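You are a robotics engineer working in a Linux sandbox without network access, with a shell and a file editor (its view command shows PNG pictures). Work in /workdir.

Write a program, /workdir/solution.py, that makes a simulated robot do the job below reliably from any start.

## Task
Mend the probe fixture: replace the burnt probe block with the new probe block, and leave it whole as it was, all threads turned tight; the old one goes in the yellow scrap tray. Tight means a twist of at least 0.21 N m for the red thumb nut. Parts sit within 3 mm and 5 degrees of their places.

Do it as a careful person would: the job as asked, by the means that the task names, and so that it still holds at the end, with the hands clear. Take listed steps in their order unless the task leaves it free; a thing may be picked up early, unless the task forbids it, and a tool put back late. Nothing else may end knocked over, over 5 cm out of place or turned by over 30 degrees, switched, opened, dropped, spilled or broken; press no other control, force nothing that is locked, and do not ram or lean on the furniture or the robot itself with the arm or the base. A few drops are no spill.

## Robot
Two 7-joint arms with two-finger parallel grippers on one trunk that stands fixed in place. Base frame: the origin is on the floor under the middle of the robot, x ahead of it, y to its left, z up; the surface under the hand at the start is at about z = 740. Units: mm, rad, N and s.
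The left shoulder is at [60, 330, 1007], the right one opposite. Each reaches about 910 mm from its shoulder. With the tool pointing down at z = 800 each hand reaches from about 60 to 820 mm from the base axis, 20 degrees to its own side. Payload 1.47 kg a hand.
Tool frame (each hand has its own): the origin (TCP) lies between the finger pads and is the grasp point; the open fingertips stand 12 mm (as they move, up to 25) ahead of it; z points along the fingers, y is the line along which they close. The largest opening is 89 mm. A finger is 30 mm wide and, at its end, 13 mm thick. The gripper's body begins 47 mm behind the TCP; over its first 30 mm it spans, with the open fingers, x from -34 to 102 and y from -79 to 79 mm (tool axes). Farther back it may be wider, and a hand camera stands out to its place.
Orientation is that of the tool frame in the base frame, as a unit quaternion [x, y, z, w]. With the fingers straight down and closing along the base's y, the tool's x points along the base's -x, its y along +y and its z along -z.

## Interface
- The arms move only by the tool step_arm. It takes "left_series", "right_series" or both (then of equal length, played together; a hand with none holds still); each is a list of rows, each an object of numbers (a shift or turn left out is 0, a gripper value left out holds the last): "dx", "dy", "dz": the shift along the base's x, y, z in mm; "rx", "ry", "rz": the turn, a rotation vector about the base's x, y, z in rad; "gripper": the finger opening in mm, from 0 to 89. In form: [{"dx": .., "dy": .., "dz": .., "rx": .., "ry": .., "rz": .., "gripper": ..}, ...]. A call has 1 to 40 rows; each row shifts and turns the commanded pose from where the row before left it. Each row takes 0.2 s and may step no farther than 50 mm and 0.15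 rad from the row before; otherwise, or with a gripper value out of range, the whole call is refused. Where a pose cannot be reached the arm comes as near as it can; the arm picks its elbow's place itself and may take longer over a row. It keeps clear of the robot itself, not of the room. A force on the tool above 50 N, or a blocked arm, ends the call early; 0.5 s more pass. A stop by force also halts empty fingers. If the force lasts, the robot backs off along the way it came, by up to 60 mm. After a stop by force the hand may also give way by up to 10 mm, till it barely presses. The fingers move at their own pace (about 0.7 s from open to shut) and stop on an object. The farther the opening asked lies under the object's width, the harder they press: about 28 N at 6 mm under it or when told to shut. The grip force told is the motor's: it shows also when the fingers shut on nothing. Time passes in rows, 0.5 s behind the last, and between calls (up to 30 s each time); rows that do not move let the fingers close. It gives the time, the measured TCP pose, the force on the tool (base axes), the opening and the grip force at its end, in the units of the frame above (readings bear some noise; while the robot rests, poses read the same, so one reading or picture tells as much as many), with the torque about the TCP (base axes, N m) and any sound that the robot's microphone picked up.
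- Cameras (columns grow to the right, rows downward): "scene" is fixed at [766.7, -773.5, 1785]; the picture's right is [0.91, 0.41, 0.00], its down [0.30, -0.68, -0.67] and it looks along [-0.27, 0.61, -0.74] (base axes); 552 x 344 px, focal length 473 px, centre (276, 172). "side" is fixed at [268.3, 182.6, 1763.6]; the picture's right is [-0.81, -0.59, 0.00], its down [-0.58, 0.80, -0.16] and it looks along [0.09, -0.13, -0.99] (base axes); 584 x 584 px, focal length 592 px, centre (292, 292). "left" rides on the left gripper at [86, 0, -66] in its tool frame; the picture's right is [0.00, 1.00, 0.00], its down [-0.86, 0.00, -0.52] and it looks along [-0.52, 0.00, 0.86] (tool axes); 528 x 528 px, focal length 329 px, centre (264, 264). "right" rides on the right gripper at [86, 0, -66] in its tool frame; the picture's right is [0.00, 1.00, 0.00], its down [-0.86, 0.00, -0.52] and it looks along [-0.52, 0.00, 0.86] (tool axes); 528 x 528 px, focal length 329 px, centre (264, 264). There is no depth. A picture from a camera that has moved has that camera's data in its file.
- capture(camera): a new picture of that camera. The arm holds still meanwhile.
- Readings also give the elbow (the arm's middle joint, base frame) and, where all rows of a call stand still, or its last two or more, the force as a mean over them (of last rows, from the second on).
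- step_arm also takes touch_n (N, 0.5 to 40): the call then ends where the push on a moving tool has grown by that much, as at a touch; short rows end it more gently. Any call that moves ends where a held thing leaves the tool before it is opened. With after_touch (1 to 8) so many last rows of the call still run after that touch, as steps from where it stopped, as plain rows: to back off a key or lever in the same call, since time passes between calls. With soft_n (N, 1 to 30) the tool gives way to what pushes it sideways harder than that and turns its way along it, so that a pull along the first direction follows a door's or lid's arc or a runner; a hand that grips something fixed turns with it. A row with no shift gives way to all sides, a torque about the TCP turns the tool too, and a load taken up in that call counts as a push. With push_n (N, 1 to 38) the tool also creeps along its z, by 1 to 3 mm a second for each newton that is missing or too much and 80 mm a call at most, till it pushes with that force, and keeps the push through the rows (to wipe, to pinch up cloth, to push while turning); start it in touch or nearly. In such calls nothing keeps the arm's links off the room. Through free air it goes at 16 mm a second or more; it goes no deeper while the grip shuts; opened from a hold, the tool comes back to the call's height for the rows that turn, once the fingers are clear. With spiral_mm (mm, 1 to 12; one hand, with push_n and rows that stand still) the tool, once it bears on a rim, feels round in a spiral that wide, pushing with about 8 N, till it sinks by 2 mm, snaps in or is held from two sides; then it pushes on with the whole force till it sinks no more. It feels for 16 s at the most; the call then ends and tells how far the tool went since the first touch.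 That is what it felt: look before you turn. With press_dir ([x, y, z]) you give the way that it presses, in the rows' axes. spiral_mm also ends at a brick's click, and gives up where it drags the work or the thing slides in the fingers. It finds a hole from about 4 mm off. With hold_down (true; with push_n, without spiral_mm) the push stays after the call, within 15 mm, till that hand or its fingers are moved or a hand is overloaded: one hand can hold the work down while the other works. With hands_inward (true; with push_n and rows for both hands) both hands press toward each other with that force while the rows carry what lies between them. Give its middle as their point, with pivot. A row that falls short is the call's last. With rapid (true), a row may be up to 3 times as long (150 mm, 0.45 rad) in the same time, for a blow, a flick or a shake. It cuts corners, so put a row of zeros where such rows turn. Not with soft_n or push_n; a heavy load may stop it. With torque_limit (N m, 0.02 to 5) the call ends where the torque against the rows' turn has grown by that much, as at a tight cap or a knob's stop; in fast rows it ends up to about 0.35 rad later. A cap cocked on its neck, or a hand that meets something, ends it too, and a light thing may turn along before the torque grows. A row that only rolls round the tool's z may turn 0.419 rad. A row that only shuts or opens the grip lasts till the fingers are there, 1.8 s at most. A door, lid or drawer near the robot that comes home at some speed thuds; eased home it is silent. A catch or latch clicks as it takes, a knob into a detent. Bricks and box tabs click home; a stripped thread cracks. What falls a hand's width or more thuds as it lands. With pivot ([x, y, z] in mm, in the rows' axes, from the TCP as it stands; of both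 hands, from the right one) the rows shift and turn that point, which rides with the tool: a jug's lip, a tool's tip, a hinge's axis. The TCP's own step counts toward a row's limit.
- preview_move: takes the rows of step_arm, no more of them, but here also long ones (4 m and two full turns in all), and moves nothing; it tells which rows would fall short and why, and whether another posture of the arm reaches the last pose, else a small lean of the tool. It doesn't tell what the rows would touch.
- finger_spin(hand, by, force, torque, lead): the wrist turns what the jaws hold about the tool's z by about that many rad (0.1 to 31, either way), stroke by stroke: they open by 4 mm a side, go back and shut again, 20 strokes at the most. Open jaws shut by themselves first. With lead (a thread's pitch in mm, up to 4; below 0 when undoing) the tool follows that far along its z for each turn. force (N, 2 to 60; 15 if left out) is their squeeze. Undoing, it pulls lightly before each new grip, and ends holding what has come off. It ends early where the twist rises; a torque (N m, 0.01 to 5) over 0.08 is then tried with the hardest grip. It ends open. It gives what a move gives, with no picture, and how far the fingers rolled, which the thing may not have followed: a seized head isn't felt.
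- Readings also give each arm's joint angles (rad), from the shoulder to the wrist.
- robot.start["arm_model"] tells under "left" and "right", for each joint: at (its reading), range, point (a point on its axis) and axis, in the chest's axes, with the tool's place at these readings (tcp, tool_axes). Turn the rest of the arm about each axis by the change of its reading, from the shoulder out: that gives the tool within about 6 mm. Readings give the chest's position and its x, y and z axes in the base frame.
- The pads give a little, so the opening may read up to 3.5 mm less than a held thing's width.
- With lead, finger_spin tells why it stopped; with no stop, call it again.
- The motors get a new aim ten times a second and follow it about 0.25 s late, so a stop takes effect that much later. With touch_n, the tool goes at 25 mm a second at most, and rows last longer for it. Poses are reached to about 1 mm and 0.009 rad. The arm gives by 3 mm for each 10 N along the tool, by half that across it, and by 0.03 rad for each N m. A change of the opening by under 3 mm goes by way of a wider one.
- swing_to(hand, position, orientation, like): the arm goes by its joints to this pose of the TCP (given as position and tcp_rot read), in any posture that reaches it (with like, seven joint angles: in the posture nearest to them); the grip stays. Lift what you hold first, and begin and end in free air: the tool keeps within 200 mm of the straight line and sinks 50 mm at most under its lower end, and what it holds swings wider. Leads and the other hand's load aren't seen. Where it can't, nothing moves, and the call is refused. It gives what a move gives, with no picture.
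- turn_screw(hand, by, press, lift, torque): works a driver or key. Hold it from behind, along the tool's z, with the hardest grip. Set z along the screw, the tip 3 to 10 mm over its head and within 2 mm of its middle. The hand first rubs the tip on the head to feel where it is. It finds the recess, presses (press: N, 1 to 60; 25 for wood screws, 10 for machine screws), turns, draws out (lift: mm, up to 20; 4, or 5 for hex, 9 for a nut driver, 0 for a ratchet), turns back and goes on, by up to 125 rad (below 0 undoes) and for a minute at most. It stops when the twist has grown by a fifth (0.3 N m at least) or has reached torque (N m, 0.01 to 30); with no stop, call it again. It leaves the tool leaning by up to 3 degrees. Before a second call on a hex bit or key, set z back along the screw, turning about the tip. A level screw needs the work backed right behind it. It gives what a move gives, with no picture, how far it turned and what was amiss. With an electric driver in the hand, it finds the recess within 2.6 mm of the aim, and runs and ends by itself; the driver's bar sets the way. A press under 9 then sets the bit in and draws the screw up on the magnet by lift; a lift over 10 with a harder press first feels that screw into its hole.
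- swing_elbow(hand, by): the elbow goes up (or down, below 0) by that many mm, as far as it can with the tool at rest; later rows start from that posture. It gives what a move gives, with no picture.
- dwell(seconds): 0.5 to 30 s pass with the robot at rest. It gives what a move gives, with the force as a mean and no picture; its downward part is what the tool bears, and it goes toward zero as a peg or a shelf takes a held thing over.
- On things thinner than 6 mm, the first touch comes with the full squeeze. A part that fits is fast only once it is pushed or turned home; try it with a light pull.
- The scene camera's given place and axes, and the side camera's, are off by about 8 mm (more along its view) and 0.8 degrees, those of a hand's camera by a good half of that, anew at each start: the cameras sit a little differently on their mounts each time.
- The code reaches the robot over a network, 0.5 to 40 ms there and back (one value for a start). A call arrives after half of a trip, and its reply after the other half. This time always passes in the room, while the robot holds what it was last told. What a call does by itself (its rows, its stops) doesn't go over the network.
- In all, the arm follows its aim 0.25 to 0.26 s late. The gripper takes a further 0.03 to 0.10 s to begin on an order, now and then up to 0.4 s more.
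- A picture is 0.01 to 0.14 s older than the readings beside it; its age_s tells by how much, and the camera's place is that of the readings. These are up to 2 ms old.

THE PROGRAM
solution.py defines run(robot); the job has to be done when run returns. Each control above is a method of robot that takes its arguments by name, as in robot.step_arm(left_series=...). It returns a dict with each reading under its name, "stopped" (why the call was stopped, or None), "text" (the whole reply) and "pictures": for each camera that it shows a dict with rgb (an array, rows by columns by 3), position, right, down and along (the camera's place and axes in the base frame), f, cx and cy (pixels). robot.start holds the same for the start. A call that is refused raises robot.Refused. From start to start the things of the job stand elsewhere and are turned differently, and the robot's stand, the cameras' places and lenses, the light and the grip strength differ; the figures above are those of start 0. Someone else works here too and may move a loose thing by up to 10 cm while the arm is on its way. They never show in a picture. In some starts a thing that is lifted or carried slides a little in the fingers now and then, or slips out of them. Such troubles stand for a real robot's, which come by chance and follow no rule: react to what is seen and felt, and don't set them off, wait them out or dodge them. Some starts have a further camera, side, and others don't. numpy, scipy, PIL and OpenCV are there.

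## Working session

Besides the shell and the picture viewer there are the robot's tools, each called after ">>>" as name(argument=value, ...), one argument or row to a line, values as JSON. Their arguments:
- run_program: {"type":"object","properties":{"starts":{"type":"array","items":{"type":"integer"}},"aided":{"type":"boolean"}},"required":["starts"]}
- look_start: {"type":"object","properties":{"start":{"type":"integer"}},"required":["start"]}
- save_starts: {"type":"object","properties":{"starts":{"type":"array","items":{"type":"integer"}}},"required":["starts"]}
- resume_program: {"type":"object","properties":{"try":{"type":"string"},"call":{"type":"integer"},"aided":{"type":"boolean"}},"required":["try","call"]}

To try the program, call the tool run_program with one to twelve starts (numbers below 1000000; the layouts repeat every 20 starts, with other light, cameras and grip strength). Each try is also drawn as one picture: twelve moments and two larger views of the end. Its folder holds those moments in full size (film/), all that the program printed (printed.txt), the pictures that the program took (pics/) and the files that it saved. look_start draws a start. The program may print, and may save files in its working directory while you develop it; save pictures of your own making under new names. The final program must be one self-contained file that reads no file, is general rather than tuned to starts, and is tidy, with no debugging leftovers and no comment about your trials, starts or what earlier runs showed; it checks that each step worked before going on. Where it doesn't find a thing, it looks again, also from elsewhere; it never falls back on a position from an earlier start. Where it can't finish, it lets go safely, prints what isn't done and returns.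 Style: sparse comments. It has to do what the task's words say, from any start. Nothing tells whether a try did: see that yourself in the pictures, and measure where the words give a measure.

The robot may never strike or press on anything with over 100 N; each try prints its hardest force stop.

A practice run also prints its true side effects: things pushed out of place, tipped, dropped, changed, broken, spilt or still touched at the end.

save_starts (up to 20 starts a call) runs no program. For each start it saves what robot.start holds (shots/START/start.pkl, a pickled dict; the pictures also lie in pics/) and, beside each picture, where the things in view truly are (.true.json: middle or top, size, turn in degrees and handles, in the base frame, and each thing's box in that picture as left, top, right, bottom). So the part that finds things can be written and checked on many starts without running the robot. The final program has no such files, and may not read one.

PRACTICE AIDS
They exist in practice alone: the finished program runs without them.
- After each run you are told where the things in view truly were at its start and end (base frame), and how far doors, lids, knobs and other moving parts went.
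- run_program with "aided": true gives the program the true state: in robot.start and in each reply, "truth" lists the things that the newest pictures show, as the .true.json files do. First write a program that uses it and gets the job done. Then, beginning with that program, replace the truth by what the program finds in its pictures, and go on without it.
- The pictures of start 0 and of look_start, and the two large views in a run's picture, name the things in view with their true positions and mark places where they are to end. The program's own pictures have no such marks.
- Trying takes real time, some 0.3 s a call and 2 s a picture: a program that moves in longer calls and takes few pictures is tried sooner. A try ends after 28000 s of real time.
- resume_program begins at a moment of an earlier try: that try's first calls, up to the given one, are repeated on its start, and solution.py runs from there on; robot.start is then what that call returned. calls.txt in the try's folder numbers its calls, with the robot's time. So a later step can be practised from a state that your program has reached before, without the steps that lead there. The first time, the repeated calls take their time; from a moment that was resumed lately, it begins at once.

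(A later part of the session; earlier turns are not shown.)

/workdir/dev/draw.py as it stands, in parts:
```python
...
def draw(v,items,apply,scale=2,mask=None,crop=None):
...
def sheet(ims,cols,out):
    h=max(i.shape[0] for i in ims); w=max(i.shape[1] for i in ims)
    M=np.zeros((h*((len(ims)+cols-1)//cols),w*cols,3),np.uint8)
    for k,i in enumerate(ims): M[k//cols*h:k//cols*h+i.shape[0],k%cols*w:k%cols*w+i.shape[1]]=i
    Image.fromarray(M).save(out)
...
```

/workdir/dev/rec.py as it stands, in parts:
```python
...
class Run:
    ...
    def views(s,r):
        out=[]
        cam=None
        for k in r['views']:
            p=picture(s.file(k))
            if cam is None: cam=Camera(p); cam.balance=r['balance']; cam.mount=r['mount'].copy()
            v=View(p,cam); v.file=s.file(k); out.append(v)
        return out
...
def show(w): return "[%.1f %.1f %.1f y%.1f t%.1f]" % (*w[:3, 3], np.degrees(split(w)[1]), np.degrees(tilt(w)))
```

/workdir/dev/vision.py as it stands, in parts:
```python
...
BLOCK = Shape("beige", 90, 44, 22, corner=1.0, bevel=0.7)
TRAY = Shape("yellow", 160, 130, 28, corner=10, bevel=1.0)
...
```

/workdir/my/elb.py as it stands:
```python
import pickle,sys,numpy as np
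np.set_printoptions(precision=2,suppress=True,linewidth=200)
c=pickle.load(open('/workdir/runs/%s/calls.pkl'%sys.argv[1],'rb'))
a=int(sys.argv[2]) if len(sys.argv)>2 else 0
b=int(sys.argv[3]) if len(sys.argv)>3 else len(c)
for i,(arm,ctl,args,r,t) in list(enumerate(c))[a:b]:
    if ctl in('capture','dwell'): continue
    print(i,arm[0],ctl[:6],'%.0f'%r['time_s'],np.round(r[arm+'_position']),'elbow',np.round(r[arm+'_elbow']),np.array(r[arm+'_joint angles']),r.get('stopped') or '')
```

>>> run_program(
  starts=[55,67,71,65,57,40,41,42,43,44,46,48],
)

```text
start 55: the program ran to its end; ended at 744 s after 388 calls; force stops 0; side effects: none; picture: runs/021_start55/film.png
truly, at the start (base frame, mm): new probe block middle [470.0, 127.0, 758.0], turned 16.0 degrees; guard plate middle [397.0, -130.0, 817.0], turned -90.0 degrees; red thumb nut middle [397.0, -58.0, 832.0], turned -90.0 degrees; red thumb nut middle [397.0, -202.0, 832.0], turned -90.0 degrees; burnt probe block middle [397.0, -130.0, 808.0], turned -90.0 degrees; scrap tray top [397.0, -410.0, 744.0], turned -90.0 degrees; yellow scrap tray middle [397.0, -410.0, 754.0], turned -90.0 degrees; leaflet middle [645.0, -268.0, 873.0], turned -93.0 degrees; blue power relay middle [447.0, -610.0, 755.0], turned -78.0 degrees
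truly, at the end (base frame, mm): new probe block middle [397.0, -130.0, 808.0], turned -90.0 degrees; guard plate middle [398.0, -130.0, 817.0], turned -90.0 degrees; red thumb nut middle [397.0, -58.0, 832.0], turned -119.0 degrees; red thumb nut middle [397.0, -202.0, 832.0], turned -80.0 degrees; burnt probe block middle [397.0, -407.0, 762.0], turned -90.0 degrees; scrap tray top [397.0, -410.0, 744.0], turned -90.0 degrees; blue power relay middle [447.0, -610.0, 755.0], turned -78.0 degrees; yellow scrap tray middle [397.0, -410.0, 754.0], turned -90.0 degrees
356 the new block was not where it had been
411 stopped in row 8 (left hand): the held thing left the tool; the comman
The new block is fitted, both nuts are tight and the burnt block is in the scrap tray.

start 67: the program ran to its end; ended at 505 s after 298 calls; force stops 0; side effects: pressed on wallx+ with the arm or base; picture: runs/021_start67/film.png
truly, at the start (base frame, mm): new probe block middle [522.0, 127.0, 758.0], turned 121.0 degrees; guard plate middle [397.0, -80.0, 817.0], turned -90.0 degrees; red thumb nut middle [397.0, -8.0, 832.0], turned -90.0 degrees; red thumb nut middle [397.0, -152.0, 832.0], turned -90.0 degrees; burnt probe block middle [397.0, -80.0, 808.0], turned -90.0 degrees; scrap tray top [397.0, -360.0, 744.0], turned -90.0 degrees; yellow scrap tray middle [397.0, -360.0, 754.0], turned -90.0 degrees; blue power relay middle [447.0, -560.0, 755.0], turned -78.0 degrees; leaflet middle [727.0, -105.0, 873.0], turned -93.0 degrees
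truly, at the end (base frame, mm): new probe block middle [397.0, -80.0, 808.0], turned -90.0 degrees; guard plate middle [375.0, 237.0, 745.0], turned -90.0 degrees; red thumb nut middle [448.0, -7.0, 799.0], turned -59.0 degrees; red thumb nut middle [449.0, -152.0, 799.0], turned -50.0 degrees; burnt probe block middle [398.0, -359.0, 762.0], turned -90.0 degrees; scrap tray top [397.0, -360.0, 744.0], turned -90.0 degrees; blue power relay middle [447.0, -560.0, 755.0], turned -78.0 degrees; yellow scrap tray middle [397.0, -360.0, 754.0], turned -90.0 degrees
349 stopped in row 12 (left hand): the held thing left the tool; the comma
382 stopped in row 3 (left hand): the held thing left the tool; the comman
438 stopped in row 27 (left hand): the arm was blocked (forearm on somethi
456 stopped in row 24 (left hand): the arm was blocked (forearm on somethi
475 stopped in row 21 (left hand): the arm was blocked (forearm on somethi
494 stopped in row 19 (left hand): the arm was blocked (forearm on somethi
Could not refit the guard plate: stopped in row 6 (left hand): the arm was blocked (forearm on something outside); the commanded pose is now the measured one.
Not done: refit the guard plate; screw the first nut tight; screw the second nut tight.

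start 71: the program ran to its end; ended at 368 s after 204 calls; force stops 0; side effects: none; picture: runs/021_start71/film.png
truly, at the start (base frame, mm): new probe block middle [717.0, 349.0, 758.0], turned 124.0 degrees; guard plate middle [497.0, 70.0, 817.0], turned -90.0 degrees; red thumb nut middle [497.0, 142.0, 832.0], turned -90.0 degrees; red thumb nut middle [497.0, -2.0, 832.0], turned -90.0 degrees; burnt probe block middle [497.0, 70.0, 808.0], turned -90.0 degrees; scrap tray top [497.0, -210.0, 744.0], turned -90.0 degrees; yellow scrap tray middle [497.0, -210.0, 754.0], turned -90.0 degrees; leaflet middle [825.0, 41.0, 873.0], turned -106.0 degrees; blue power relay middle [547.0, -410.0, 755.0], turned -78.0 degrees
truly, at the end (base frame, mm): new probe block middle [802.0, 324.0, 758.0], turned 126.0 degrees; guard plate middle [498.0, 327.0, 745.0], turned 0.0 degrees; red thumb nut middle [549.0, 142.0, 799.0], turned -81.0 degrees; red thumb nut middle [549.0, -2.0, 799.0], turned -68.0 degrees; burnt probe block middle [497.0, -210.0, 762.0], turned -90.0 degrees; scrap tray top [497.0, -210.0, 744.0], turned -90.0 degrees; blue power relay middle [547.0, -410.0, 755.0], turned -78.0 degrees; yellow scrap tray middle [497.0, -210.0, 754.0], turned -90.0 degrees
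350 the new block was not where it had been
359 the left hand fell short of its place
Could not fit the new block: the left hand fell short of its place.
Not done: fit the new block; refit the guard plate; screw the first nut tight; screw the second nut tight.

start 65: the program ran to its end; ended at 697 s after 361 calls; force stops 0; side effects: none; picture: runs/021_start65/film.png
truly, at the start (base frame, mm): new probe block middle [491.0, 237.0, 758.0], turned -159.0 degrees; guard plate middle [397.0, -80.0, 817.0], turned -90.0 degrees; red thumb nut middle [397.0, -8.0, 832.0], turned -90.0 degrees; red thumb nut middle [397.0, -152.0, 832.0], turned -90.0 degrees; burnt probe block middle [397.0, -80.0, 808.0], turned -90.0 degrees; scrap tray top [397.0, -360.0, 744.0], turned -90.0 degrees; leaflet middle [697.0, -20.0, 873.0], turned -99.0 degrees; yellow scrap tray middle [397.0, -360.0, 754.0], turned -90.0 degrees
truly, at the end (base frame, mm): new probe block middle [397.0, -79.0, 808.0], turned -90.0 degrees; guard plate middle [397.0, -79.0, 817.0], turned -90.0 degrees; red thumb nut middle [397.0, -8.0, 832.0], turned -91.0 degrees; red thumb nut middle [397.0, -152.0, 832.0], turned -80.0 degrees; burnt probe block middle [398.0, -361.0, 762.0], turned -90.0 degrees; scrap tray top [397.0, -360.0, 744.0], turned -90.0 degrees; blue power relay middle [447.0, -560.0, 755.0], turned -78.0 degrees; yellow scrap tray middle [397.0, -360.0, 754.0], turned -90.0 degrees; leaflet middle [697.0, -20.0, 873.0], turned -99.0 degrees
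The new block is fitted, both nuts are tight and the burnt block is in the scrap tray.

start 57: the program ran to its end; ended at 384 s after 215 calls; force stops 0; side effects: pressed on wallx+ with the arm or base; picture: runs/021_start57/film.png
truly, at the start (base frame, mm): new probe block middle [298.0, 199.0, 758.0], turned 148.0 degrees; guard plate middle [397.0, -30.0, 817.0], turned -90.0 degrees; red thumb nut middle [397.0, 42.0, 832.0], turned -90.0 degrees; red thumb nut middle [397.0, -102.0, 832.0], turned -90.0 degrees; burnt probe block middle [397.0, -30.0, 808.0], turned -90.0 degrees; scrap tray top [397.0, -310.0, 744.0], turned -90.0 degrees; leaflet middle [648.0, -142.0, 873.0], turned -72.0 degrees; yellow scrap tray middle [397.0, -310.0, 754.0], turned -90.0 degrees
truly, at the end (base frame, mm): new probe block middle [397.0, -30.0, 808.0], turned -90.0 degrees; guard plate middle [478.0, 292.0, 745.0], turned -90.0 degrees; red thumb nut middle [450.0, 42.0, 799.0], turned -65.0 degrees; red thumb nut middle [451.0, -102.0, 799.0], turned -53.0 degrees; burnt probe block middle [396.0, -307.0, 762.0], turned -90.0 degrees; scrap tray top [397.0, -310.0, 744.0], turned -90.0 degrees; blue power relay middle [447.0, -510.0, 755.0], turned -78.0 degrees; yellow scrap tray middle [397.0, -310.0, 754.0], turned -90.0 degrees
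377 stopped in row 24 (left hand): the arm was blocked (forearm on somethi
Could not refit the guard plate: stopped in row 4 (left hand): the arm was blocked (forearm on something outside); the commanded pose is now the measured one.
Not done: refit the guard plate; screw the first nut tight; screw the second nut tight.
The left hand could not withdraw: stopped in row 2 (left hand): the arm was blocked (forearm on something outside); the commanded pose is now the measured one

start 40: the program ran to its end; ended at 683 s after 352 calls; force stops 0; side effects: none; picture: runs/021_start40/film.png
truly, at the start (base frame, mm): new probe block middle [496.0, 316.0, 758.0], turned 66.0 degrees; guard plate middle [447.0, 20.0, 817.0], turned -90.0 degrees; red thumb nut middle [447.0, 92.0, 832.0], turned -90.0 degrees; red thumb nut middle [447.0, -52.0, 832.0], turned -90.0 degrees; burnt probe block middle [447.0, 20.0, 808.0], turned -90.0 degrees; scrap tray top [447.0, -260.0, 744.0], turned -90.0 degrees; yellow scrap tray middle [447.0, -260.0, 754.0], turned -90.0 degrees; leaflet middle [733.0, 12.0, 873.0], turned -106.0 degrees
truly, at the end (base frame, mm): new probe block middle [447.0, 21.0, 808.0], turned -90.0 degrees; guard plate middle [447.0, 19.0, 817.0], turned -90.0 degrees; red thumb nut middle [447.0, 92.0, 832.0], turned -109.0 degrees; red thumb nut middle [447.0, -52.0, 832.0], turned -120.0 degrees; burnt probe block middle [447.0, -264.0, 762.0], turned -90.0 degrees; scrap tray top [447.0, -260.0, 744.0], turned -90.0 degrees; blue power relay middle [497.0, -460.0, 755.0], turned -78.0 degrees; yellow scrap tray middle [447.0, -260.0, 754.0], turned -90.0 degrees
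The new block is fitted, both nuts are tight and the burnt block is in the scrap tray.

start 41: the program ran to its end; ended at 673 s after 357 calls; force stops 0; side effects: none; picture: runs/021_start41/film.png
truly, at the start (base frame, mm): new probe block middle [643.0, 246.0, 758.0], turned -133.0 degrees; guard plate middle [547.0, 20.0, 817.0], turned -90.0 degrees; red thumb nut middle [547.0, 92.0, 832.0], turned -90.0 degrees; red thumb nut middle [547.0, -52.0, 832.0], turned -90.0 degrees; burnt probe block middle [547.0, 20.0, 808.0], turned -90.0 degrees; scrap tray top [547.0, -260.0, 744.0], turned -90.0 degrees; yellow scrap tray middle [547.0, -260.0, 754.0], turned -90.0 degrees
truly, at the end (base frame, mm): new probe block middle [547.0, 20.0, 808.0], turned -90.0 degrees; guard plate middle [547.0, 20.0, 817.0], turned -90.0 degrees; red thumb nut middle [547.0, 92.0, 832.0], turned -112.0 degrees; red thumb nut middle [547.0, -52.0, 832.0], turned -103.0 degrees; burnt probe block middle [547.0, -264.0, 762.0], turned -90.0 degrees; scrap tray top [547.0, -260.0, 744.0], turned -90.0 degrees; blue power relay middle [597.0, -460.0, 755.0], turned -78.0 degrees; yellow scrap tray middle [547.0, -260.0, 754.0], turned -90.0 degrees
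The new block is fitted, both nuts are tight and the burnt block is in the scrap tray.

start 42: the program ran to its end; ended at 797 s after 370 calls; force stops 0; side effects: none; picture: runs/021_start42/film.png
truly, at the start (base frame, mm): new probe block middle [475.0, 231.0, 758.0], turned 127.0 degrees; guard plate middle [547.0, 20.0, 817.0], turned -90.0 degrees; red thumb nut middle [547.0, 92.0, 832.0], turned -90.0 degrees; red thumb nut middle [547.0, -52.0, 832.0], turned -90.0 degrees; burnt probe block middle [547.0, 20.0, 808.0], turned -90.0 degrees; scrap tray top [547.0, -260.0, 744.0], turned -90.0 degrees; yellow scrap tray middle [547.0, -260.0, 754.0], turned -90.0 degrees; blue power relay middle [597.0, -460.0, 755.0], turned -78.0 degrees
truly, at the end (base frame, mm): new probe block middle [547.0, 20.0, 808.0], turned -90.0 degrees; guard plate middle [548.0, 20.0, 817.0], turned -90.0 degrees; red thumb nut middle [547.0, 92.0, 832.0], turned -114.0 degrees; red thumb nut middle [547.0, -52.0, 832.0], turned -141.0 degrees; burnt probe block middle [546.0, -261.0, 762.0], turned -90.0 degrees; scrap tray top [547.0, -260.0, 744.0], turned -90.0 degrees; blue power relay middle [597.0, -460.0, 755.0], turned -78.0 degrees; yellow scrap tray middle [547.0, -260.0, 754.0], turned -90.0 degrees
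The new block is fitted, both nuts are tight and the burnt block is in the scrap tray.

start 43: the program ran to its end; ended at 726 s after 383 calls; force stops 0; side effects: none; picture: runs/021_start43/film.png
truly, at the start (base frame, mm): new probe block middle [517.0, 221.0, 758.0], turned 176.0 degrees; guard plate middle [397.0, 20.0, 817.0], turned -90.0 degrees; red thumb nut middle [397.0, 92.0, 832.0], turned -90.0 degrees; red thumb nut middle [397.0, -52.0, 832.0], turned -90.0 degrees; burnt probe block middle [397.0, 20.0, 808.0], turned -90.0 degrees; scrap tray top [397.0, -260.0, 744.0], turned -90.0 degrees; yellow scrap tray middle [397.0, -260.0, 754.0], turned -90.0 degrees; leaflet middle [739.0, 29.0, 873.0], turned -92.0 degrees; blue power relay middle [447.0, -460.0, 755.0], turned -78.0 degrees
truly, at the end (base frame, mm): new probe block middle [397.0, 20.0, 808.0], turned -90.0 degrees; guard plate middle [397.0, 20.0, 817.0], turned -90.0 degrees; red thumb nut middle [397.0, 92.0, 832.0], turned -99.0 degrees; red thumb nut middle [397.0, -52.0, 832.0], turned 136.0 degrees; burnt probe block middle [397.0, -259.0, 762.0], turned -90.0 degrees; scrap tray top [397.0, -260.0, 744.0], turned -90.0 degrees; blue power relay middle [447.0, -460.0, 755.0], turned -78.0 degrees; yellow scrap tray middle [397.0, -260.0, 754.0], turned -90.0 degrees
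274 stopped in row 25 (left hand): the held thing left the tool; the comma
The new block is fitted, both nuts are tight and the burnt block is in the scrap tray.

start 44: the program ran to its end; ended at 474 s after 274 calls; force stops 0; side effects: none; picture: runs/021_start44/film.png
truly, at the start (base frame, mm): new probe block middle [686.0, 257.0, 758.0], turned -89.0 degrees; guard plate middle [547.0, 20.0, 817.0], turned -90.0 degrees; red thumb nut middle [547.0, 92.0, 832.0], turned -90.0 degrees; red thumb nut middle [547.0, -52.0, 832.0], turned -90.0 degrees; burnt probe block middle [547.0, 20.0, 808.0], turned -90.0 degrees; scrap tray top [547.0, -260.0, 744.0], turned -90.0 degrees; yellow scrap tray middle [547.0, -260.0, 754.0], turned -90.0 degrees
truly, at the end (base frame, mm): new probe block middle [686.0, 257.0, 758.0], turned -89.0 degrees; guard plate middle [526.0, 342.0, 745.0], turned -90.0 degrees; red thumb nut middle [599.0, 92.0, 799.0], turned -78.0 degrees; red thumb nut middle [710.0, -55.0, 749.0], turned -103.0 degrees; burnt probe block middle [612.0, -19.0, 810.0], turned -80.0 degrees; scrap tray top [547.0, -260.0, 744.0], turned -90.0 degrees; blue power relay middle [597.0, -460.0, 755.0], turned -78.0 degrees; yellow scrap tray middle [547.0, -260.0, 754.0], turned -90.0 degrees
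318 stopped in row 11 (right hand): the held thing left the tool; the comm
350 the burnt block was not where it had been
370 the burnt block was not where it had been
389 the burnt block was not where it had been
408 the burnt block was not where it had been
428 the burnt block was not where it had been
447 the burnt block was not where it had been
464 the burnt block was not where it had been
Could not put the burnt block in the scrap tray: the burnt block could not be put in its place.
Not done: put the burnt block in the scrap tray; fit the new block; refit the guard plate; screw the first nut tight; screw the second nut tight.

start 46: the program ran to its end; ended at 688 s after 355 calls; force stops 0; side effects: none; picture: runs/021_start46/film.png
truly, at the start (base frame, mm): new probe block middle [596.0, -6.0, 758.0], turned 141.0 degrees; guard plate middle [447.0, 20.0, 817.0], turned -90.0 degrees; red thumb nut middle [447.0, 92.0, 832.0], turned -90.0 degrees; red thumb nut middle [447.0, -52.0, 832.0], turned -90.0 degrees; burnt probe block middle [447.0, 20.0, 808.0], turned -90.0 degrees; scrap tray top [447.0, -260.0, 744.0], turned -90.0 degrees; yellow scrap tray middle [447.0, -260.0, 754.0], turned -90.0 degrees; blue power relay middle [497.0, -460.0, 755.0], turned -78.0 degrees
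truly, at the end (base frame, mm): new probe block middle [447.0, 20.0, 808.0], turned -90.0 degrees; guard plate middle [447.0, 21.0, 817.0], turned -90.0 degrees; red thumb nut middle [447.0, 92.0, 832.0], turned -104.0 degrees; red thumb nut middle [447.0, -52.0, 832.0], turned -122.0 degrees; burnt probe block middle [447.0, -257.0, 762.0], turned -90.0 degrees; scrap tray top [447.0, -260.0, 744.0], turned -90.0 degrees; blue power relay middle [497.0, -460.0, 755.0], turned -78.0 degrees; yellow scrap tray middle [447.0, -260.0, 754.0], turned -90.0 degrees
The new block is fitted, both nuts are tight and the burnt block is in the scrap tray.

start 48: the program ran to its end; ended at 671 s after 356 calls; force stops 0; side effects: none; picture: runs/021_start48/film.png
truly, at the start (base frame, mm): new probe block middle [390.0, 253.0, 758.0], turned 20.0 degrees; guard plate middle [447.0, 20.0, 817.0], turned -90.0 degrees; red thumb nut middle [447.0, 92.0, 832.0], turned -90.0 degrees; red thumb nut middle [447.0, -52.0, 832.0], turned -90.0 degrees; burnt probe block middle [447.0, 20.0, 808.0], turned -90.0 degrees; scrap tray top [447.0, -260.0, 744.0], turned -90.0 degrees; yellow scrap tray middle [447.0, -260.0, 754.0], turned -90.0 degrees; blue power relay middle [497.0, -460.0, 755.0], turned -78.0 degrees; leaflet middle [736.0, -21.0, 873.0], turned -96.0 degrees
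truly, at the end (base frame, mm): new probe block middle [447.0, 20.0, 808.0], turned -90.0 degrees; guard plate middle [447.0, 20.0, 817.0], turned -90.0 degrees; red thumb nut middle [447.0, 92.0, 832.0], turned -111.0 degrees; red thumb nut middle [447.0, -52.0, 832.0], turned -123.0 degrees; burnt probe block middle [446.0, -261.0, 762.0], turned -89.0 degrees; scrap tray top [447.0, -260.0, 744.0], turned -90.0 degrees; blue power relay middle [497.0, -460.0, 755.0], turned -78.0 degrees; yellow scrap tray middle [447.0, -260.0, 754.0], turned -90.0 degrees
The new block is fitted, both nuts are tight and the burnt block is in the scrap tray.
```

```bash
cd /workdir && python3 my/elb.py 021_start67 160 300 | awk 'NR%2==0 || /stopped/' | cut -c1-140 | tail -52; echo; python3 my/elb.py 021_start57 140 300 | awk 'NR%3==0 || /stopped/' | cut -c1-140 | tail -22
```

```text
161 r step_a 306 [398. -81. 857.] elbow [ 102. -301. 1299.] [ 0.07  0.    0.56  2.39  0.01  0.75 -0.94] 
163 r step_a 308 [398. -81. 856.] elbow [ 102. -301. 1299.] [ 0.07  0.    0.56  2.39 -0.01  0.74 -0.93] 
167 r step_a 313 [397. -81. 825.] elbow [ 128. -296. 1294.] [ 0.08  0.08  0.56  2.42 -0.07  0.66 -0.87] 
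169 r step_a 320 [ 397. -365.  814.] elbow [  70. -324. 1305.] [-0.27 -0.15  0.18  2.71  0.04  0.57 -1.7 ] 
173 r step_a 325 [ 397. -360.  784.] elbow [  98. -332. 1302.] [-0.28 -0.05  0.2   2.73 -0.06  0.45 -1.59] 
174 r step_a 326 [ 398. -359.  781.] elbow [ 102. -330. 1302.] [-0.28 -0.04  0.2   2.73 -0.07  0.45 -1.59] stopped in row 4 (right hand): th
175 r step_a 327 [ 398. -359.  781.] elbow [ 102. -330. 1302.] [-0.28 -0.04  0.2   2.73 -0.07  0.45 -1.59] 
177 r step_a 329 [ 397. -360.  833.] elbow [  53. -316. 1304.] [-0.25 -0.21  0.19  2.7   0.01  0.64 -1.65] 
181 r swing_ 333 [ 330. -480. 1040.] elbow [ -48. -275. 1280.] [-0.47 -0.59 -0.03  2.36 -0.02  1.36 -1.74] 
185 l step_a 338 [522. 129. 805.] elbow [ 201.  280. 1264.] [ 0.29  0.35  0.13  2.1  -0.07  0.7  -0.56] 
187 l step_a 341 [523. 127. 775.] elbow [ 217.  277. 1255.] [ 0.29  0.41  0.12  2.1  -0.09  0.62 -0.54] 
191 l step_a 346 [522. 126. 815.] elbow [ 197.  284. 1266.] [ 0.28  0.33  0.14  2.09 -0.07  0.72 -0.55] 
192 l step_a 349 [463.  30. 855.] elbow [ 158.  258. 1278.] [ 0.6   0.24  0.04  2.08 -0.02  0.81  0.84] stopped in row 12 (left hand): the h
193 l step_a 350 [464.  30. 855.] elbow [ 158.  258. 1278.] [ 0.6   0.24  0.04  2.08 -0.02  0.81  0.84] 
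195 l step_a 355 [ 464.   30. 1045.] elbow [ 123.  288. 1296.] [ 0.61  0.08  0.03  1.72 -0.    1.34  2.1 ] 
201 l step_a 361 [ 465.   31. 1045.] elbow [ 121.  287. 1295.] [ 0.44  0.08  0.21  1.72 -0.01  1.34 -2.09] 
207 l step_a 371 [514.  66. 806.] elbow [ 198.  245. 1257.] [ 0.56  0.4  -0.04  2.01  0.02  0.73  0.19] 
209 l step_a 373 [512.  65. 806.] elbow [ 197.  248. 1258.] [ 0.56  0.4  -0.04  2.01  0.02  0.73  0.19] 
211 l step_a 376 [511.  65. 776.] elbow [ 209.  236. 1246.] [ 0.56  0.46 -0.03  2.02  0.02  0.66  0.19] 
215 l step_a 381 [510.  63. 826.] elbow [ 191.  252. 1261.] [ 0.56  0.36 -0.03  2.01  0.01  0.78  0.21] 
216 l step_a 382 [500.  52. 838.] elbow [ 180.  246. 1265.] [ 0.61  0.33 -0.05  2.01  0.02  0.8   0.4 ] stopped in row 3 (left hand): the he
217 l step_a 383 [501.  53. 838.] elbow [ 180.  252. 1268.] [ 0.61  0.33 -0.05  2.01  0.02  0.8   0.4 ] 
219 l step_a 388 [ 476.   56. 1044.] elbow [ 117.  287. 1296.] [ 0.7   0.06 -0.12  1.75  0.01  1.33  2.09] 
225 l step_a 393 [ 477.   58. 1044.] elbow [ 121.  291. 1293.] [ 0.53  0.06  0.04  1.75  0.    1.33 -2.11] 
231 l step_a 404 [517.  62. 807.] elbow [ 192.  231. 1256.] [ 0.69  0.42 -0.17  1.99  0.1   0.74  0.07] 
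233 l step_a 406 [517.  60. 807.] elbow [ 194.  229. 1253.] [ 0.69  0.43 -0.17  1.98  0.1   0.75  0.08] 
235 l step_a 409 [518.  61. 775.] elbow [ 205.  222. 1242.] [ 0.68  0.49 -0.15  1.98  0.11  0.68  0.06] 
239 l step_a 414 [518.  60. 824.] elbow [ 192.  233. 1258.] [ 0.69  0.39 -0.17  1.97  0.08  0.79  0.08] 
243 l step_a 420 [397. -56. 840.] elbow [ 128.  211. 1270.] [ 1.18  0.32 -0.34  2.04  0.15  0.8   2.31] 
245 l step_a 422 [397. -57. 837.] elbow [ 132.  207. 1268.] [ 1.18  0.33 -0.34  2.05  0.16  0.79  2.31] 
247 l step_a 423 [397. -55. 836.] elbow [ 133.  210. 1270.] [ 1.18  0.32 -0.34  2.05  0.15  0.79  2.31] 
248 l step_a 426 [397. -56. 825.] elbow [ 133.  200. 1265.] [ 1.17  0.34 -0.34  2.06  0.17  0.76  2.31] stopped in row 10 (left hand): the f
249 l step_a 427 [397. -56. 825.] elbow [ 133.  200. 1265.] [ 1.17  0.34 -0.34  2.06  0.17  0.76  2.31] 
251 l step_a 429 [397. -55. 878.] elbow [ 124.  225. 1279.] [ 1.18  0.25 -0.35  2.02  0.12  0.89  2.34] 
254 l step_a 438 [376. 236. 877.] elbow [  38.  417. 1292.] [ 0.95 -0.43 -0.66  2.65 -0.34  0.87 -1.01] stopped in row 27 (left hand): the a
255 l step_a 438 [376. 236. 877.] elbow [  38.  417. 1292.] [ 0.95 -0.43 -0.66  2.65 -0.34  0.87 -1.01] 
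257 l step_a 442 [ 463.  213. 1046.] elbow [  79.  394. 1298.] [ 1.22 -0.31 -0.81  2.02 -0.23  1.34 -1.9 ] 
263 l step_a 447 [ 463.  212. 1045.] elbow [  58.  354. 1303.] [ 0.68 -0.21 -0.36  2.03 -0.08  1.31  2.17] 
266 l step_a 456 [391. 236. 907.] elbow [  44.  421. 1288.] [ 1.   -0.44 -0.69  2.55 -0.35  0.98 -0.48] stopped in row 24 (left hand): the a
267 l step_a 457 [391. 236. 907.] elbow [  40.  422. 1288.] [ 1.   -0.44 -0.69  2.55 -0.35  0.98 -0.48] 
269 l step_a 461 [ 463.  211. 1044.] elbow [  88.  415. 1288.] [ 1.4  -0.38 -0.94  2.02 -0.31  1.36 -1.83] 
275 l step_a 466 [ 463.  212. 1045.] elbow [  62.  358. 1305.] [ 0.77 -0.23 -0.43  2.03 -0.1   1.31  2.19] 
278 l step_a 475 [401. 234. 924.] elbow [  46.  422. 1290.] [ 1.03 -0.43 -0.7   2.49 -0.35  1.03 -0.11] stopped in row 21 (left hand): the a
279 l step_a 476 [401. 234. 924.] elbow [  46.  422. 1290.] [ 1.03 -0.44 -0.7   2.49 -0.35  1.03 -0.11] 
281 l step_a 480 [ 464.  212. 1045.] elbow [  99.  434. 1282.] [ 1.52 -0.44 -1.02  2.01 -0.38  1.39 -1.77] 
287 l step_a 486 [ 463.  211. 1045.] elbow [  65.  361. 1304.] [ 0.8  -0.23 -0.46  2.03 -0.1   1.31  2.2 ] 
290 l step_a 494 [408. 230. 938.] elbow [  51.  424. 1286.] [ 1.08 -0.43 -0.73  2.44 -0.35  1.08  0.2 ] stopped in row 19 (left hand): the a
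291 l step_a 495 [408. 230. 938.] elbow [  51.  424. 1286.] [ 1.08 -0.43 -0.73  2.44 -0.35  1.08  0.2 ] 
293 l step_a 498 [421. 226. 984.] elbow [  52.  426. 1288.] [ 1.12 -0.44 -0.72  2.3  -0.33  1.21 -0.29] stopped in row 6 (left hand): the ar
295 r swing_ 500 [ 330. -480. 1040.] elbow [ -48. -276. 1279.] [-0.46 -0.59 -0.04  2.36 -0.02  1.36 -1.76] 
297 l swing_ 505 [ 491.  270. 1039.] elbow [  69.  327. 1305.] [ 0.15 -0.15 -0.01  2.   -0.    1.3  -1.51] 

140 l step_a 276 [478. 292. 764.] elbow [ 182.  329. 1279.] [-0.02  0.23  0.1   2.44 -0.05  0.47 -1.45] stopped in row 5 (left hand): the fo
142 l step_a 278 [477. 292. 785.] elbow [ 159.  328. 1288.] [-0.02  0.17  0.11  2.44 -0.04  0.53 -1.46] 
147 l swing_ 283 [ 492.  320. 1041.] elbow [  66.  327. 1305.] [-0.04 -0.16  0.06  2.    0.01  1.3  -1.82] 
154 r step_a 295 [393. -87. 940.] elbow [  54. -314. 1303.] [ 0.32 -0.17  0.3   2.29  0.05  1.01  0.46] 
163 r step_a 311 [395. -33. 856.] elbow [ 127. -287. 1296.] [ 0.27  0.1   0.46  2.28 -0.06  0.77 -0.8 ] 
166 r step_a 313 [397. -30. 857.] elbow [ 129. -288. 1294.] [ 0.27  0.1   0.46  2.27 -0.07  0.78 -0.8 ] 
171 r step_a 320 [397. -30. 861.] elbow [ 124. -288. 1296.] [ 0.27  0.1   0.46  2.27 -0.06  0.79 -0.8 ] 
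176 r step_a 330 [ 396. -307.  786.] elbow [  96. -325. 1303.] [-0.02 -0.06  0.1   2.72 -0.08  0.48 -1.42] 
177 r step_a 332 [ 396. -307.  783.] elbow [  98. -325. 1302.] [-0.02 -0.04  0.1   2.72 -0.08  0.46 -1.42] stopped in row 5 (right hand): th
179 r step_a 334 [ 396. -307.  805.] elbow [  76. -322. 1304.] [-0.01 -0.12  0.1   2.72 -0.06  0.55 -1.44] 
184 r swing_ 339 [ 330. -458. 1041.] elbow [ -54. -277. 1276.] [-0.43 -0.62 -0.01  2.38 -0.01  1.38 -1.67] 
189 l step_a 346 [297. 199. 807.] elbow [ -23.  300. 1293.] [ 0.01 -0.43  0.59  2.93  0.42  0.61 -0.36] 
194 l step_a 351 [296. 198. 776.] elbow [  23.  297. 1302.] [-0.03 -0.27  0.64  2.94  0.39  0.45 -0.32] 
199 l step_a 361 [397. -31. 842.] elbow [ 208.  298. 1261.] [-0.08  0.41  0.95  2.1  -0.46  0.85  2.72] 
202 l step_a 366 [397. -31. 826.] elbow [ 216.  295. 1257.] [-0.05  0.44  0.92  2.11 -0.49  0.81  2.74] stopped in row 11 (left hand): the f
205 l step_a 368 [396. -30. 879.] elbow [ 183.  303. 1276.] [-0.13  0.32  1.    2.08 -0.35  0.91  2.65] 
208 l step_a 377 [467. 245. 890.] elbow [ 142.  493. 1241.] [-1.39  0.68  1.74  2.31 -0.79  1.12 -0.36] stopped in row 24 (left hand): the a
210 l step_a 379 [467. 242. 920.] elbow [ 134.  497. 1244.] [-1.43  0.69  1.83  2.27 -0.75  1.19 -0.38] 
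211 l step_a 382 [470. 244. 932.] elbow [ 129.  491. 1250.] [-1.46  0.65  1.86  2.25 -0.72  1.2  -0.49] stopped in row 4 (left hand): the ar
213 r swing_ 383 [ 329. -459. 1041.] elbow [ -57. -279. 1274.] [-0.43 -0.62 -0.02  2.38 -0.01  1.38 -1.77] 
214 l step_a 384 [473. 254. 946.] elbow [ 126.  496. 1244.] [-1.48  0.68  1.89  2.23 -0.72  1.25 -0.57] stopped in row 2 (left hand): the ar
```

```bash
cd /workdir && grep -A28 "== put the burnt" runs/021_start44/log.txt | cut -c1-150; echo; grep -A40 "== fit the new" runs/021_start67/log.txt | grep -v candidate| cut -c1-150;  python3 my/elb.py 021_start71 185 300 | cut -c1-140
```

```text
276 == put the burnt block in the scrap tray elbows 1280.80 1282.70
295 right camera [547.2 21.0 790.3 y90.0 t0.0] 0.95 [-5.4 -3.2 -5.   1.1  0.2  0.1]
295   candidate scrap tray [550.0 -257.3 740.3 y90.0 t0.0] [547.1 -262.3 739.1 y90.0 t0.4] 0.65 True
295   candidate scrap tray [543.0 -222.3 740.3 y90.0 t0.0] [547.1 -222.4 738.5 y90.1 t0.1] 0.31 True
295   candidate scrap tray [529.0 -243.3 740.3 y0.0 t0.0] [530.5 -246.5 740.8 y0.1 t0.2] 0.61 True
295   candidate scrap tray [550.0 -285.3 740.3 y90.0 t0.0] [547.1 -278.2 738.4 y90.0 t0.0] 0.49 True
295   candidate scrap tray [564.0 -236.3 740.3 y0.0 t0.0] [563.9 -246.0 741.4 y-0.0 t0.2] 0.61 True
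295 found scrap tray [547.1 -262.3 739.1 y90.0 t0.4]
295   grasp burnt block [0.0 0.0 35.5 y180.0 t0.0] 0.48 -0.95
305   track burnt block [546.9 20.4 790.2 y90.0 t0.2] 0.94
311   track burnt block [547.4 20.1 790.4 y90.5 t0.4] 0.78
313   holds burnt block [0.1 0.0 -37.1 y-180.0 t0.3] 44.10 23.80
318 TROUBLE stopped in row 11 (right hand): the held thing left the tool; the commanded pose is now the measured one
330   candidate burnt block [611.2 -15.1 790.3 y100.0 t0.0] [607.9 -18.3 799.9 y100.3 t2.5] 0.68 True
330   candidate burnt block [590.2 -36.1 790.3 y10.0 t0.0] [589.1 -44.9 800.0 y7.5 t0.1] 0.32 True
330   candidate burnt block [583.2 -1.1 790.3 y10.0 t0.0] [582.5 -0.9 800.7 y12.2 t11.1] 0.31 True
330   candidate burnt block [618.2 -43.1 790.3 y100.0 t0.0] [611.8 -35.9 798.6 y100.0 t0.0] 0.49 True
330   candidate burnt block [604.2 12.9 790.3 y100.0 t0.0] [601.9 15.2 799.6 y100.7 t2.4] 0.40 True
330   candidate burnt block [546.5 20.7 790.3 y90.1 t0.0] [547.4 16.1 791.0 y89.7 t1.7] 0.36 True
330 found burnt block [607.9 -18.3 799.9 y100.3 t2.5]
330   grasp burnt block [0.0 0.0 35.5 y180.0 t0.0] 0.53 -1.24
340   track burnt block [607.0 -22.8 799.8 y99.7 t2.5] 0.37
350   candidate burnt block [608.9 -17.3 790.3 y100.0 t0.0] [606.9 -18.7 804.5 y100.2 t2.6] 0.66 True
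350   candidate burnt block [608.9 -45.3 809.4 y90.0 t0.0] [610.0 -43.0 807.1 y99.8 t0.0] 0.41 True
350   candidate burnt block [601.9 10.7 790.3 y110.0 t0.0] [601.8 12.1 800.6 y101.2 t2.8] 0.35 True
350   candidate burnt block [587.9 -31.3 790.3 y0.0 t0.0] [587.6 -46.8 804.7 y2.3 t18.6] 0.28 True
350   candidate burnt block [601.9 52.7 790.3 y100.0 t0.0] [594.0 57.8 791.6 y100.5 t7.0] 0.23 True
350   candidate burnt block [546.5 20.7 790.3 y90.1 t0.0] [552.3 18.2 795.4 y89.9 t17.9] 0.43 True
350 found burnt block [606.9 -18.7 804.5 y100.2 t2.6]

333 == fit the new block elbows 1305.80 1280.00
333   grasp new block [0.0 0.0 35.5 y180.0 t0.0] 1.52 -0.61
337   track new block [522.1 127.7 739.8 y-58.5 t0.3] 0.96
342   track new block [522.4 127.6 740.5 y-58.7 t0.3] 0.94
344   holds new block [0.6 0.0 -34.6 y180.0 t0.1] 44.00 22.60
349 TROUBLE stopped in row 12 (left hand): the held thing left the tool; the commanded pose is now the measured one
362 found new block [488.2 72.2 740.9 y-18.5 t0.0]
362   grasp new block [24.0 0.0 35.5 y180.0 t0.0] 9.35 0.21
370   track new block [488.6 72.1 740.4 y-18.6 t0.0] 0.95
377   track new block [488.6 72.1 740.4 y-18.6 t0.2] 0.87
378   holds new block [23.8 0.0 -35.7 y180.0 t0.2] 43.90 22.70
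382 TROUBLE stopped in row 3 (left hand): the held thing left the tool; the commanded pose is now the measured one
394 found new block [495.7 70.1 740.2 y-22.3 t0.0]
394   grasp new block [24.0 0.0 35.5 y180.0 t0.0] 5.48 0.14
403   track new block [495.6 69.9 740.5 y-22.2 t0.2] 1.00
410   track new block [495.9 69.9 740.4 y-22.3 t0.1] 0.86
411   holds new block [23.4 0.0 -34.6 y-180.0 t0.3] 44.30 22.90
419   in hand [23.6 0.5 -34.5 y179.9 t0.3] 0.83 44.30 22.40
426   gap 0.39 [-0.3  0.1] [0.1, -0.6, 0.6]
426   gap 0.39 [-0.3  0.1] [0.1, -0.6, 0.6]
426   gap 0.39 [-0.3  0.1] [0.1, -0.6, 0.6]
430   track new block [397.0 -79.2 790.6 y90.1 t1.0] 0.91
430 == refit the guard plate elbows 1280.00 1279.40
430   grasp guard plate [0.0 0.0 24.0 y0.0 t0.0] 0.39 -1.29
438 TROUBLE stopped in row 27 (left hand): the arm was blocked (forearm on something outside); the commanded pose is now the measured one
185 l step_a 340 [718. 349. 828.] elbow [ 307.  308. 1173.] [ 0.15  0.81 -0.27  1.28  0.22  1.07  2.01] 
188 l step_a 343 [ 650.  322. 1045.] elbow [ 225.  308. 1255.] [ 0.24  0.42 -0.3   1.29  0.12  1.45  2.03] 
191 l step_a 346 [ 650.  321. 1044.] elbow [ 226.  329. 1254.] [ 0.03  0.41 -0.02  1.28  0.01  1.45 -0.  ] 
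194 l step_a 349 [ 648.  321. 1045.] elbow [ 225.  346. 1257.] [-0.18  0.41  0.27  1.29 -0.11  1.45 -2.04] 
197 l step_a 359 [767. 324. 918.] elbow [ 350.  328. 1075.] [ 0.04  1.17 -0.2   0.37  0.19  1.6   1.27] 
198 l step_a 360 [767. 324. 917.] elbow [ 351.  327. 1074.] [ 0.04  1.17 -0.2   0.37  0.19  1.6   1.26] 
199 l step_a 361 [764. 324. 926.] elbow [ 347.  328. 1085.] [ 0.04  1.13 -0.2   0.41  0.19  1.6   1.26] 
200 r step_a 362 [ 330. -459. 1040.] elbow [ -60. -282. 1277.] [-0.39 -0.62 -0.04  2.38 -0.03  1.38 -1.76] 
201 r swing_ 362 [ 330. -459. 1040.] elbow [ -55. -276. 1275.] [-0.43 -0.62 -0.01  2.39 -0.01  1.38 -1.76] 
202 l step_a 367 [ 490.  418. 1039.] elbow [  72.  332. 1303.] [-0.14 -0.14 -0.06  1.98 -0.    1.3  -1.79] 
203 l swing_ 368 [ 490.  419. 1040.] elbow [  72.  332. 1303.] [-0.14 -0.14 -0.06  1.98 -0.01  1.3  -1.78] 
```

View /workdir/runs/021_start44/film.png

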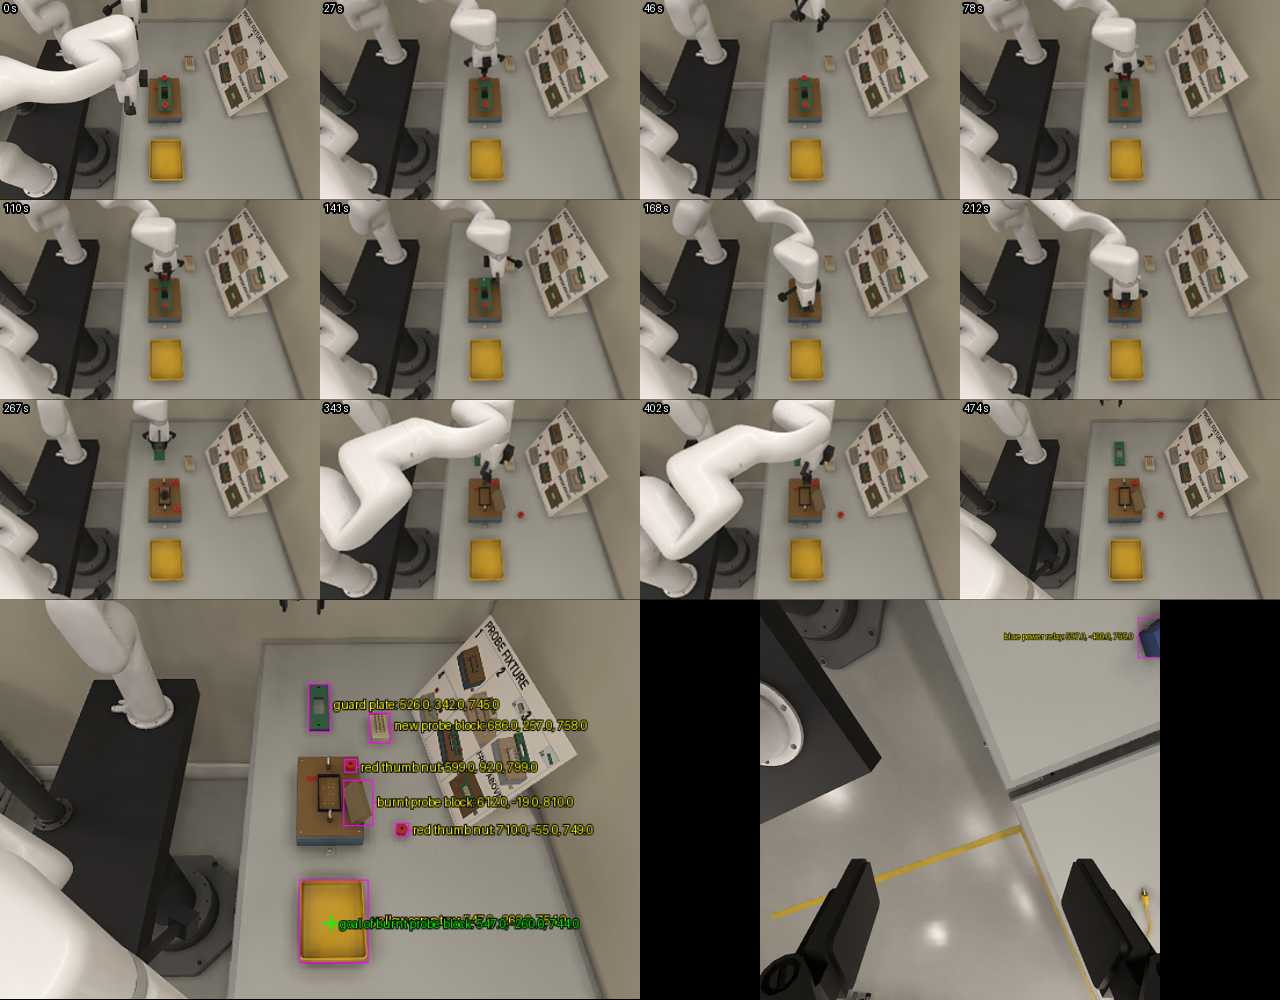

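```bash
cd /workdir && cat dev/draw.py && cat > my/v44.py <<'E'
import sys; sys.path.insert(0,'/workdir/dev')
from rec import *
R=Run('021_start44')
for i,r in enumerate(R.fits):
    if i>25: print(i,r['by'],[n for n,_ in r['model']],len(r['views']),show(r['out'][0]),round(r['out'][1],2)) if (r['by']!='recognise' or r['out'][1]>0.62) and i<90 else None
E
python3 my/v44.py | tail -32
```

```text
import numpy as np, cv2
from PIL import Image
def draw(v,items,apply,scale=2,mask=None,crop=None):
    im=np.clip(v.rgb/v.level*.6,0,1)
    if mask: im[...,2]=np.clip(im[...,2]+.35*v.masks[mask],0,1)
    im=cv2.resize((im*255).astype(np.uint8),None,fx=scale,fy=scale,interpolation=cv2.INTER_CUBIC)
    S=lambda p:((p+.5)*scale-.5)
    for shape,pose in items:
        h=cv2.convexHull(v.project(apply(pose,shape.vertices)).astype(np.float32))[:,0]
        cv2.polylines(im,[np.round(S(h)*16).astype(np.int32)],True,(0,255,255),1,cv2.LINE_AA,4)
        p,f,n,w,_=v.edges(shape,pose,3)
        for q in f: cv2.circle(im,tuple(np.round(S(q)*16).astype(int)),24,(255,0,255),-1,cv2.LINE_AA,4)
    if crop: im=im[int(crop[1]*scale):int(crop[3]*scale),int(crop[0]*scale):int(crop[2]*scale)]
    return im
def sheet(ims,cols,out):
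    h=max(i.shape[0] for i in ims); w=max(i.shape[1] for i in ims)
    M=np.zeros((h*((len(ims)+cols-1)//cols),w*cols,3),np.uint8)
    for k,i in enumerate(ims): M[k//cols*h:k//cols*h+i.shape[0],k%cols*w:k%cols*w+i.shape[1]]=i
    Image.fromarray(M).save(out)
import json,glob
def picture(f):
    f=f[:-4] if f.endswith('.png') else f
    p={k:(np.array(v) if isinstance(v,list) else v) for k,v in json.load(open(f+'.json')).items()}
    p['rgb']=np.array(Image.open(f+'.png').convert('RGB')); return p
def pics(run,cam=''): return sorted(glob.glob(glob.glob('/workdir/runs/%03d_*'%run)[0]+'/pics/*%s.png'%cam))
26 track ['PLATE'] 1 [546.8 20.9 812.3 y90.1 t0.1] 0.99
27 track ['PLATE'] 1 [546.7 20.7 812.6 y90.1 t0.1] 0.99
28 track ['PLATE'] 1 [546.7 20.7 812.6 y90.1 t0.1] 0.99
29 measure_hold ['PLATE'] 1 [525.0 343.7 778.8 y90.3 t0.1] 1.0
30 track ['PLATE'] 1 [525.5 341.4 740.3 y90.3 t0.0] 0.82
31 track ['PLATE'] 1 [525.5 342.3 740.0 y90.3 t0.2] 0.99
32 scrap_old_block ['SLAB'] 5 [547.2 21.0 790.3 y90.0 t0.0] 0.95
33 scrap_old_block ['SLAB'] 5 [547.2 21.0 790.3 y90.0 t0.0] 0.95
34 recognise ['TRAY'] 5 [547.1 -262.3 739.1 y90.0 t0.4] 0.65
39 track ['POCKET'] 1 [546.9 20.6 790.3 y90.0 t0.1] 0.93
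40 track ['POCKET'] 1 [546.9 20.4 790.2 y90.0 t0.2] 0.94
41 track ['POCKET'] 1 [547.1 20.1 790.4 y90.2 t0.4] 0.71
42 track ['POCKET'] 1 [547.3 20.0 790.4 y90.5 t0.3] 0.77
43 track ['POCKET'] 1 [547.4 20.1 790.4 y90.5 t0.4] 0.78
44 recognise ['BLOCK'] 3 [608.7 -18.4 798.9 y100.0 t0.0] 0.68
45 recognise ['BLOCK'] 3 [607.9 -18.3 799.9 y100.3 t2.5] 0.68
56 track ['BLOCK'] 1 [607.4 -18.3 799.7 y100.3 t2.4] 0.12
57 track ['BLOCK'] 1 [607.1 -23.0 799.8 y99.8 t2.5] 0.38
58 track ['BLOCK'] 1 [607.0 -22.8 799.8 y99.7 t2.5] 0.37
59 recognise ['BLOCK'] 3 [607.3 -18.7 801.8 y100.0 t0.0] 0.65
60 recognise ['BLOCK'] 3 [606.9 -18.7 804.5 y100.2 t2.6] 0.66
71 track ['BLOCK'] 1 [607.1 -18.7 804.5 y100.0 t2.5] 0.38
72 track ['BLOCK'] 1 [607.5 -20.8 804.4 y99.8 t2.6] 0.38
73 track ['BLOCK'] 1 [607.4 -20.1 804.3 y99.8 t2.5] 0.37
74 recognise ['BLOCK'] 3 [607.2 -18.9 802.8 y100.0 t0.0] 0.65
75 recognise ['BLOCK'] 3 [607.0 -18.8 805.4 y100.1 t3.1] 0.69
86 track ['BLOCK'] 1 [607.2 -18.8 805.4 y99.9 t3.1] 0.4
87 track ['BLOCK'] 1 [607.7 -21.0 805.1 y99.8 t3.1] 0.38
88 track ['BLOCK'] 1 [607.5 -20.1 805.1 y99.8 t3.0] 0.37
89 recognise ['BLOCK'] 3 [607.2 -18.9 802.1 y99.9 t0.0] 0.64
```

```bash
cd /workdir && cat > my/v44.py <<'E'
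import sys; sys.path.insert(0,'/workdir/dev')
from rec import *
R=Run('021_start44')
ims=[]
r=R.fits[34]
for v in R.views(r): ims.append(draw(v,[(TRAY,r['out'][0])],apply,1,'yellow'))
r=R.fits[58]
ims.append(draw(R.views(r)[0],[(BLOCK,r['out'][0])],apply,1,'beige'))
r=R.fits[45]
for v in R.views(r): ims.append(draw(v,[(BLOCK,r['out'][0])],apply,1))
sheet(ims,3,'/workdir/my/v44.png')
E
python3 my/v44.py
```

```text
(no output)
```

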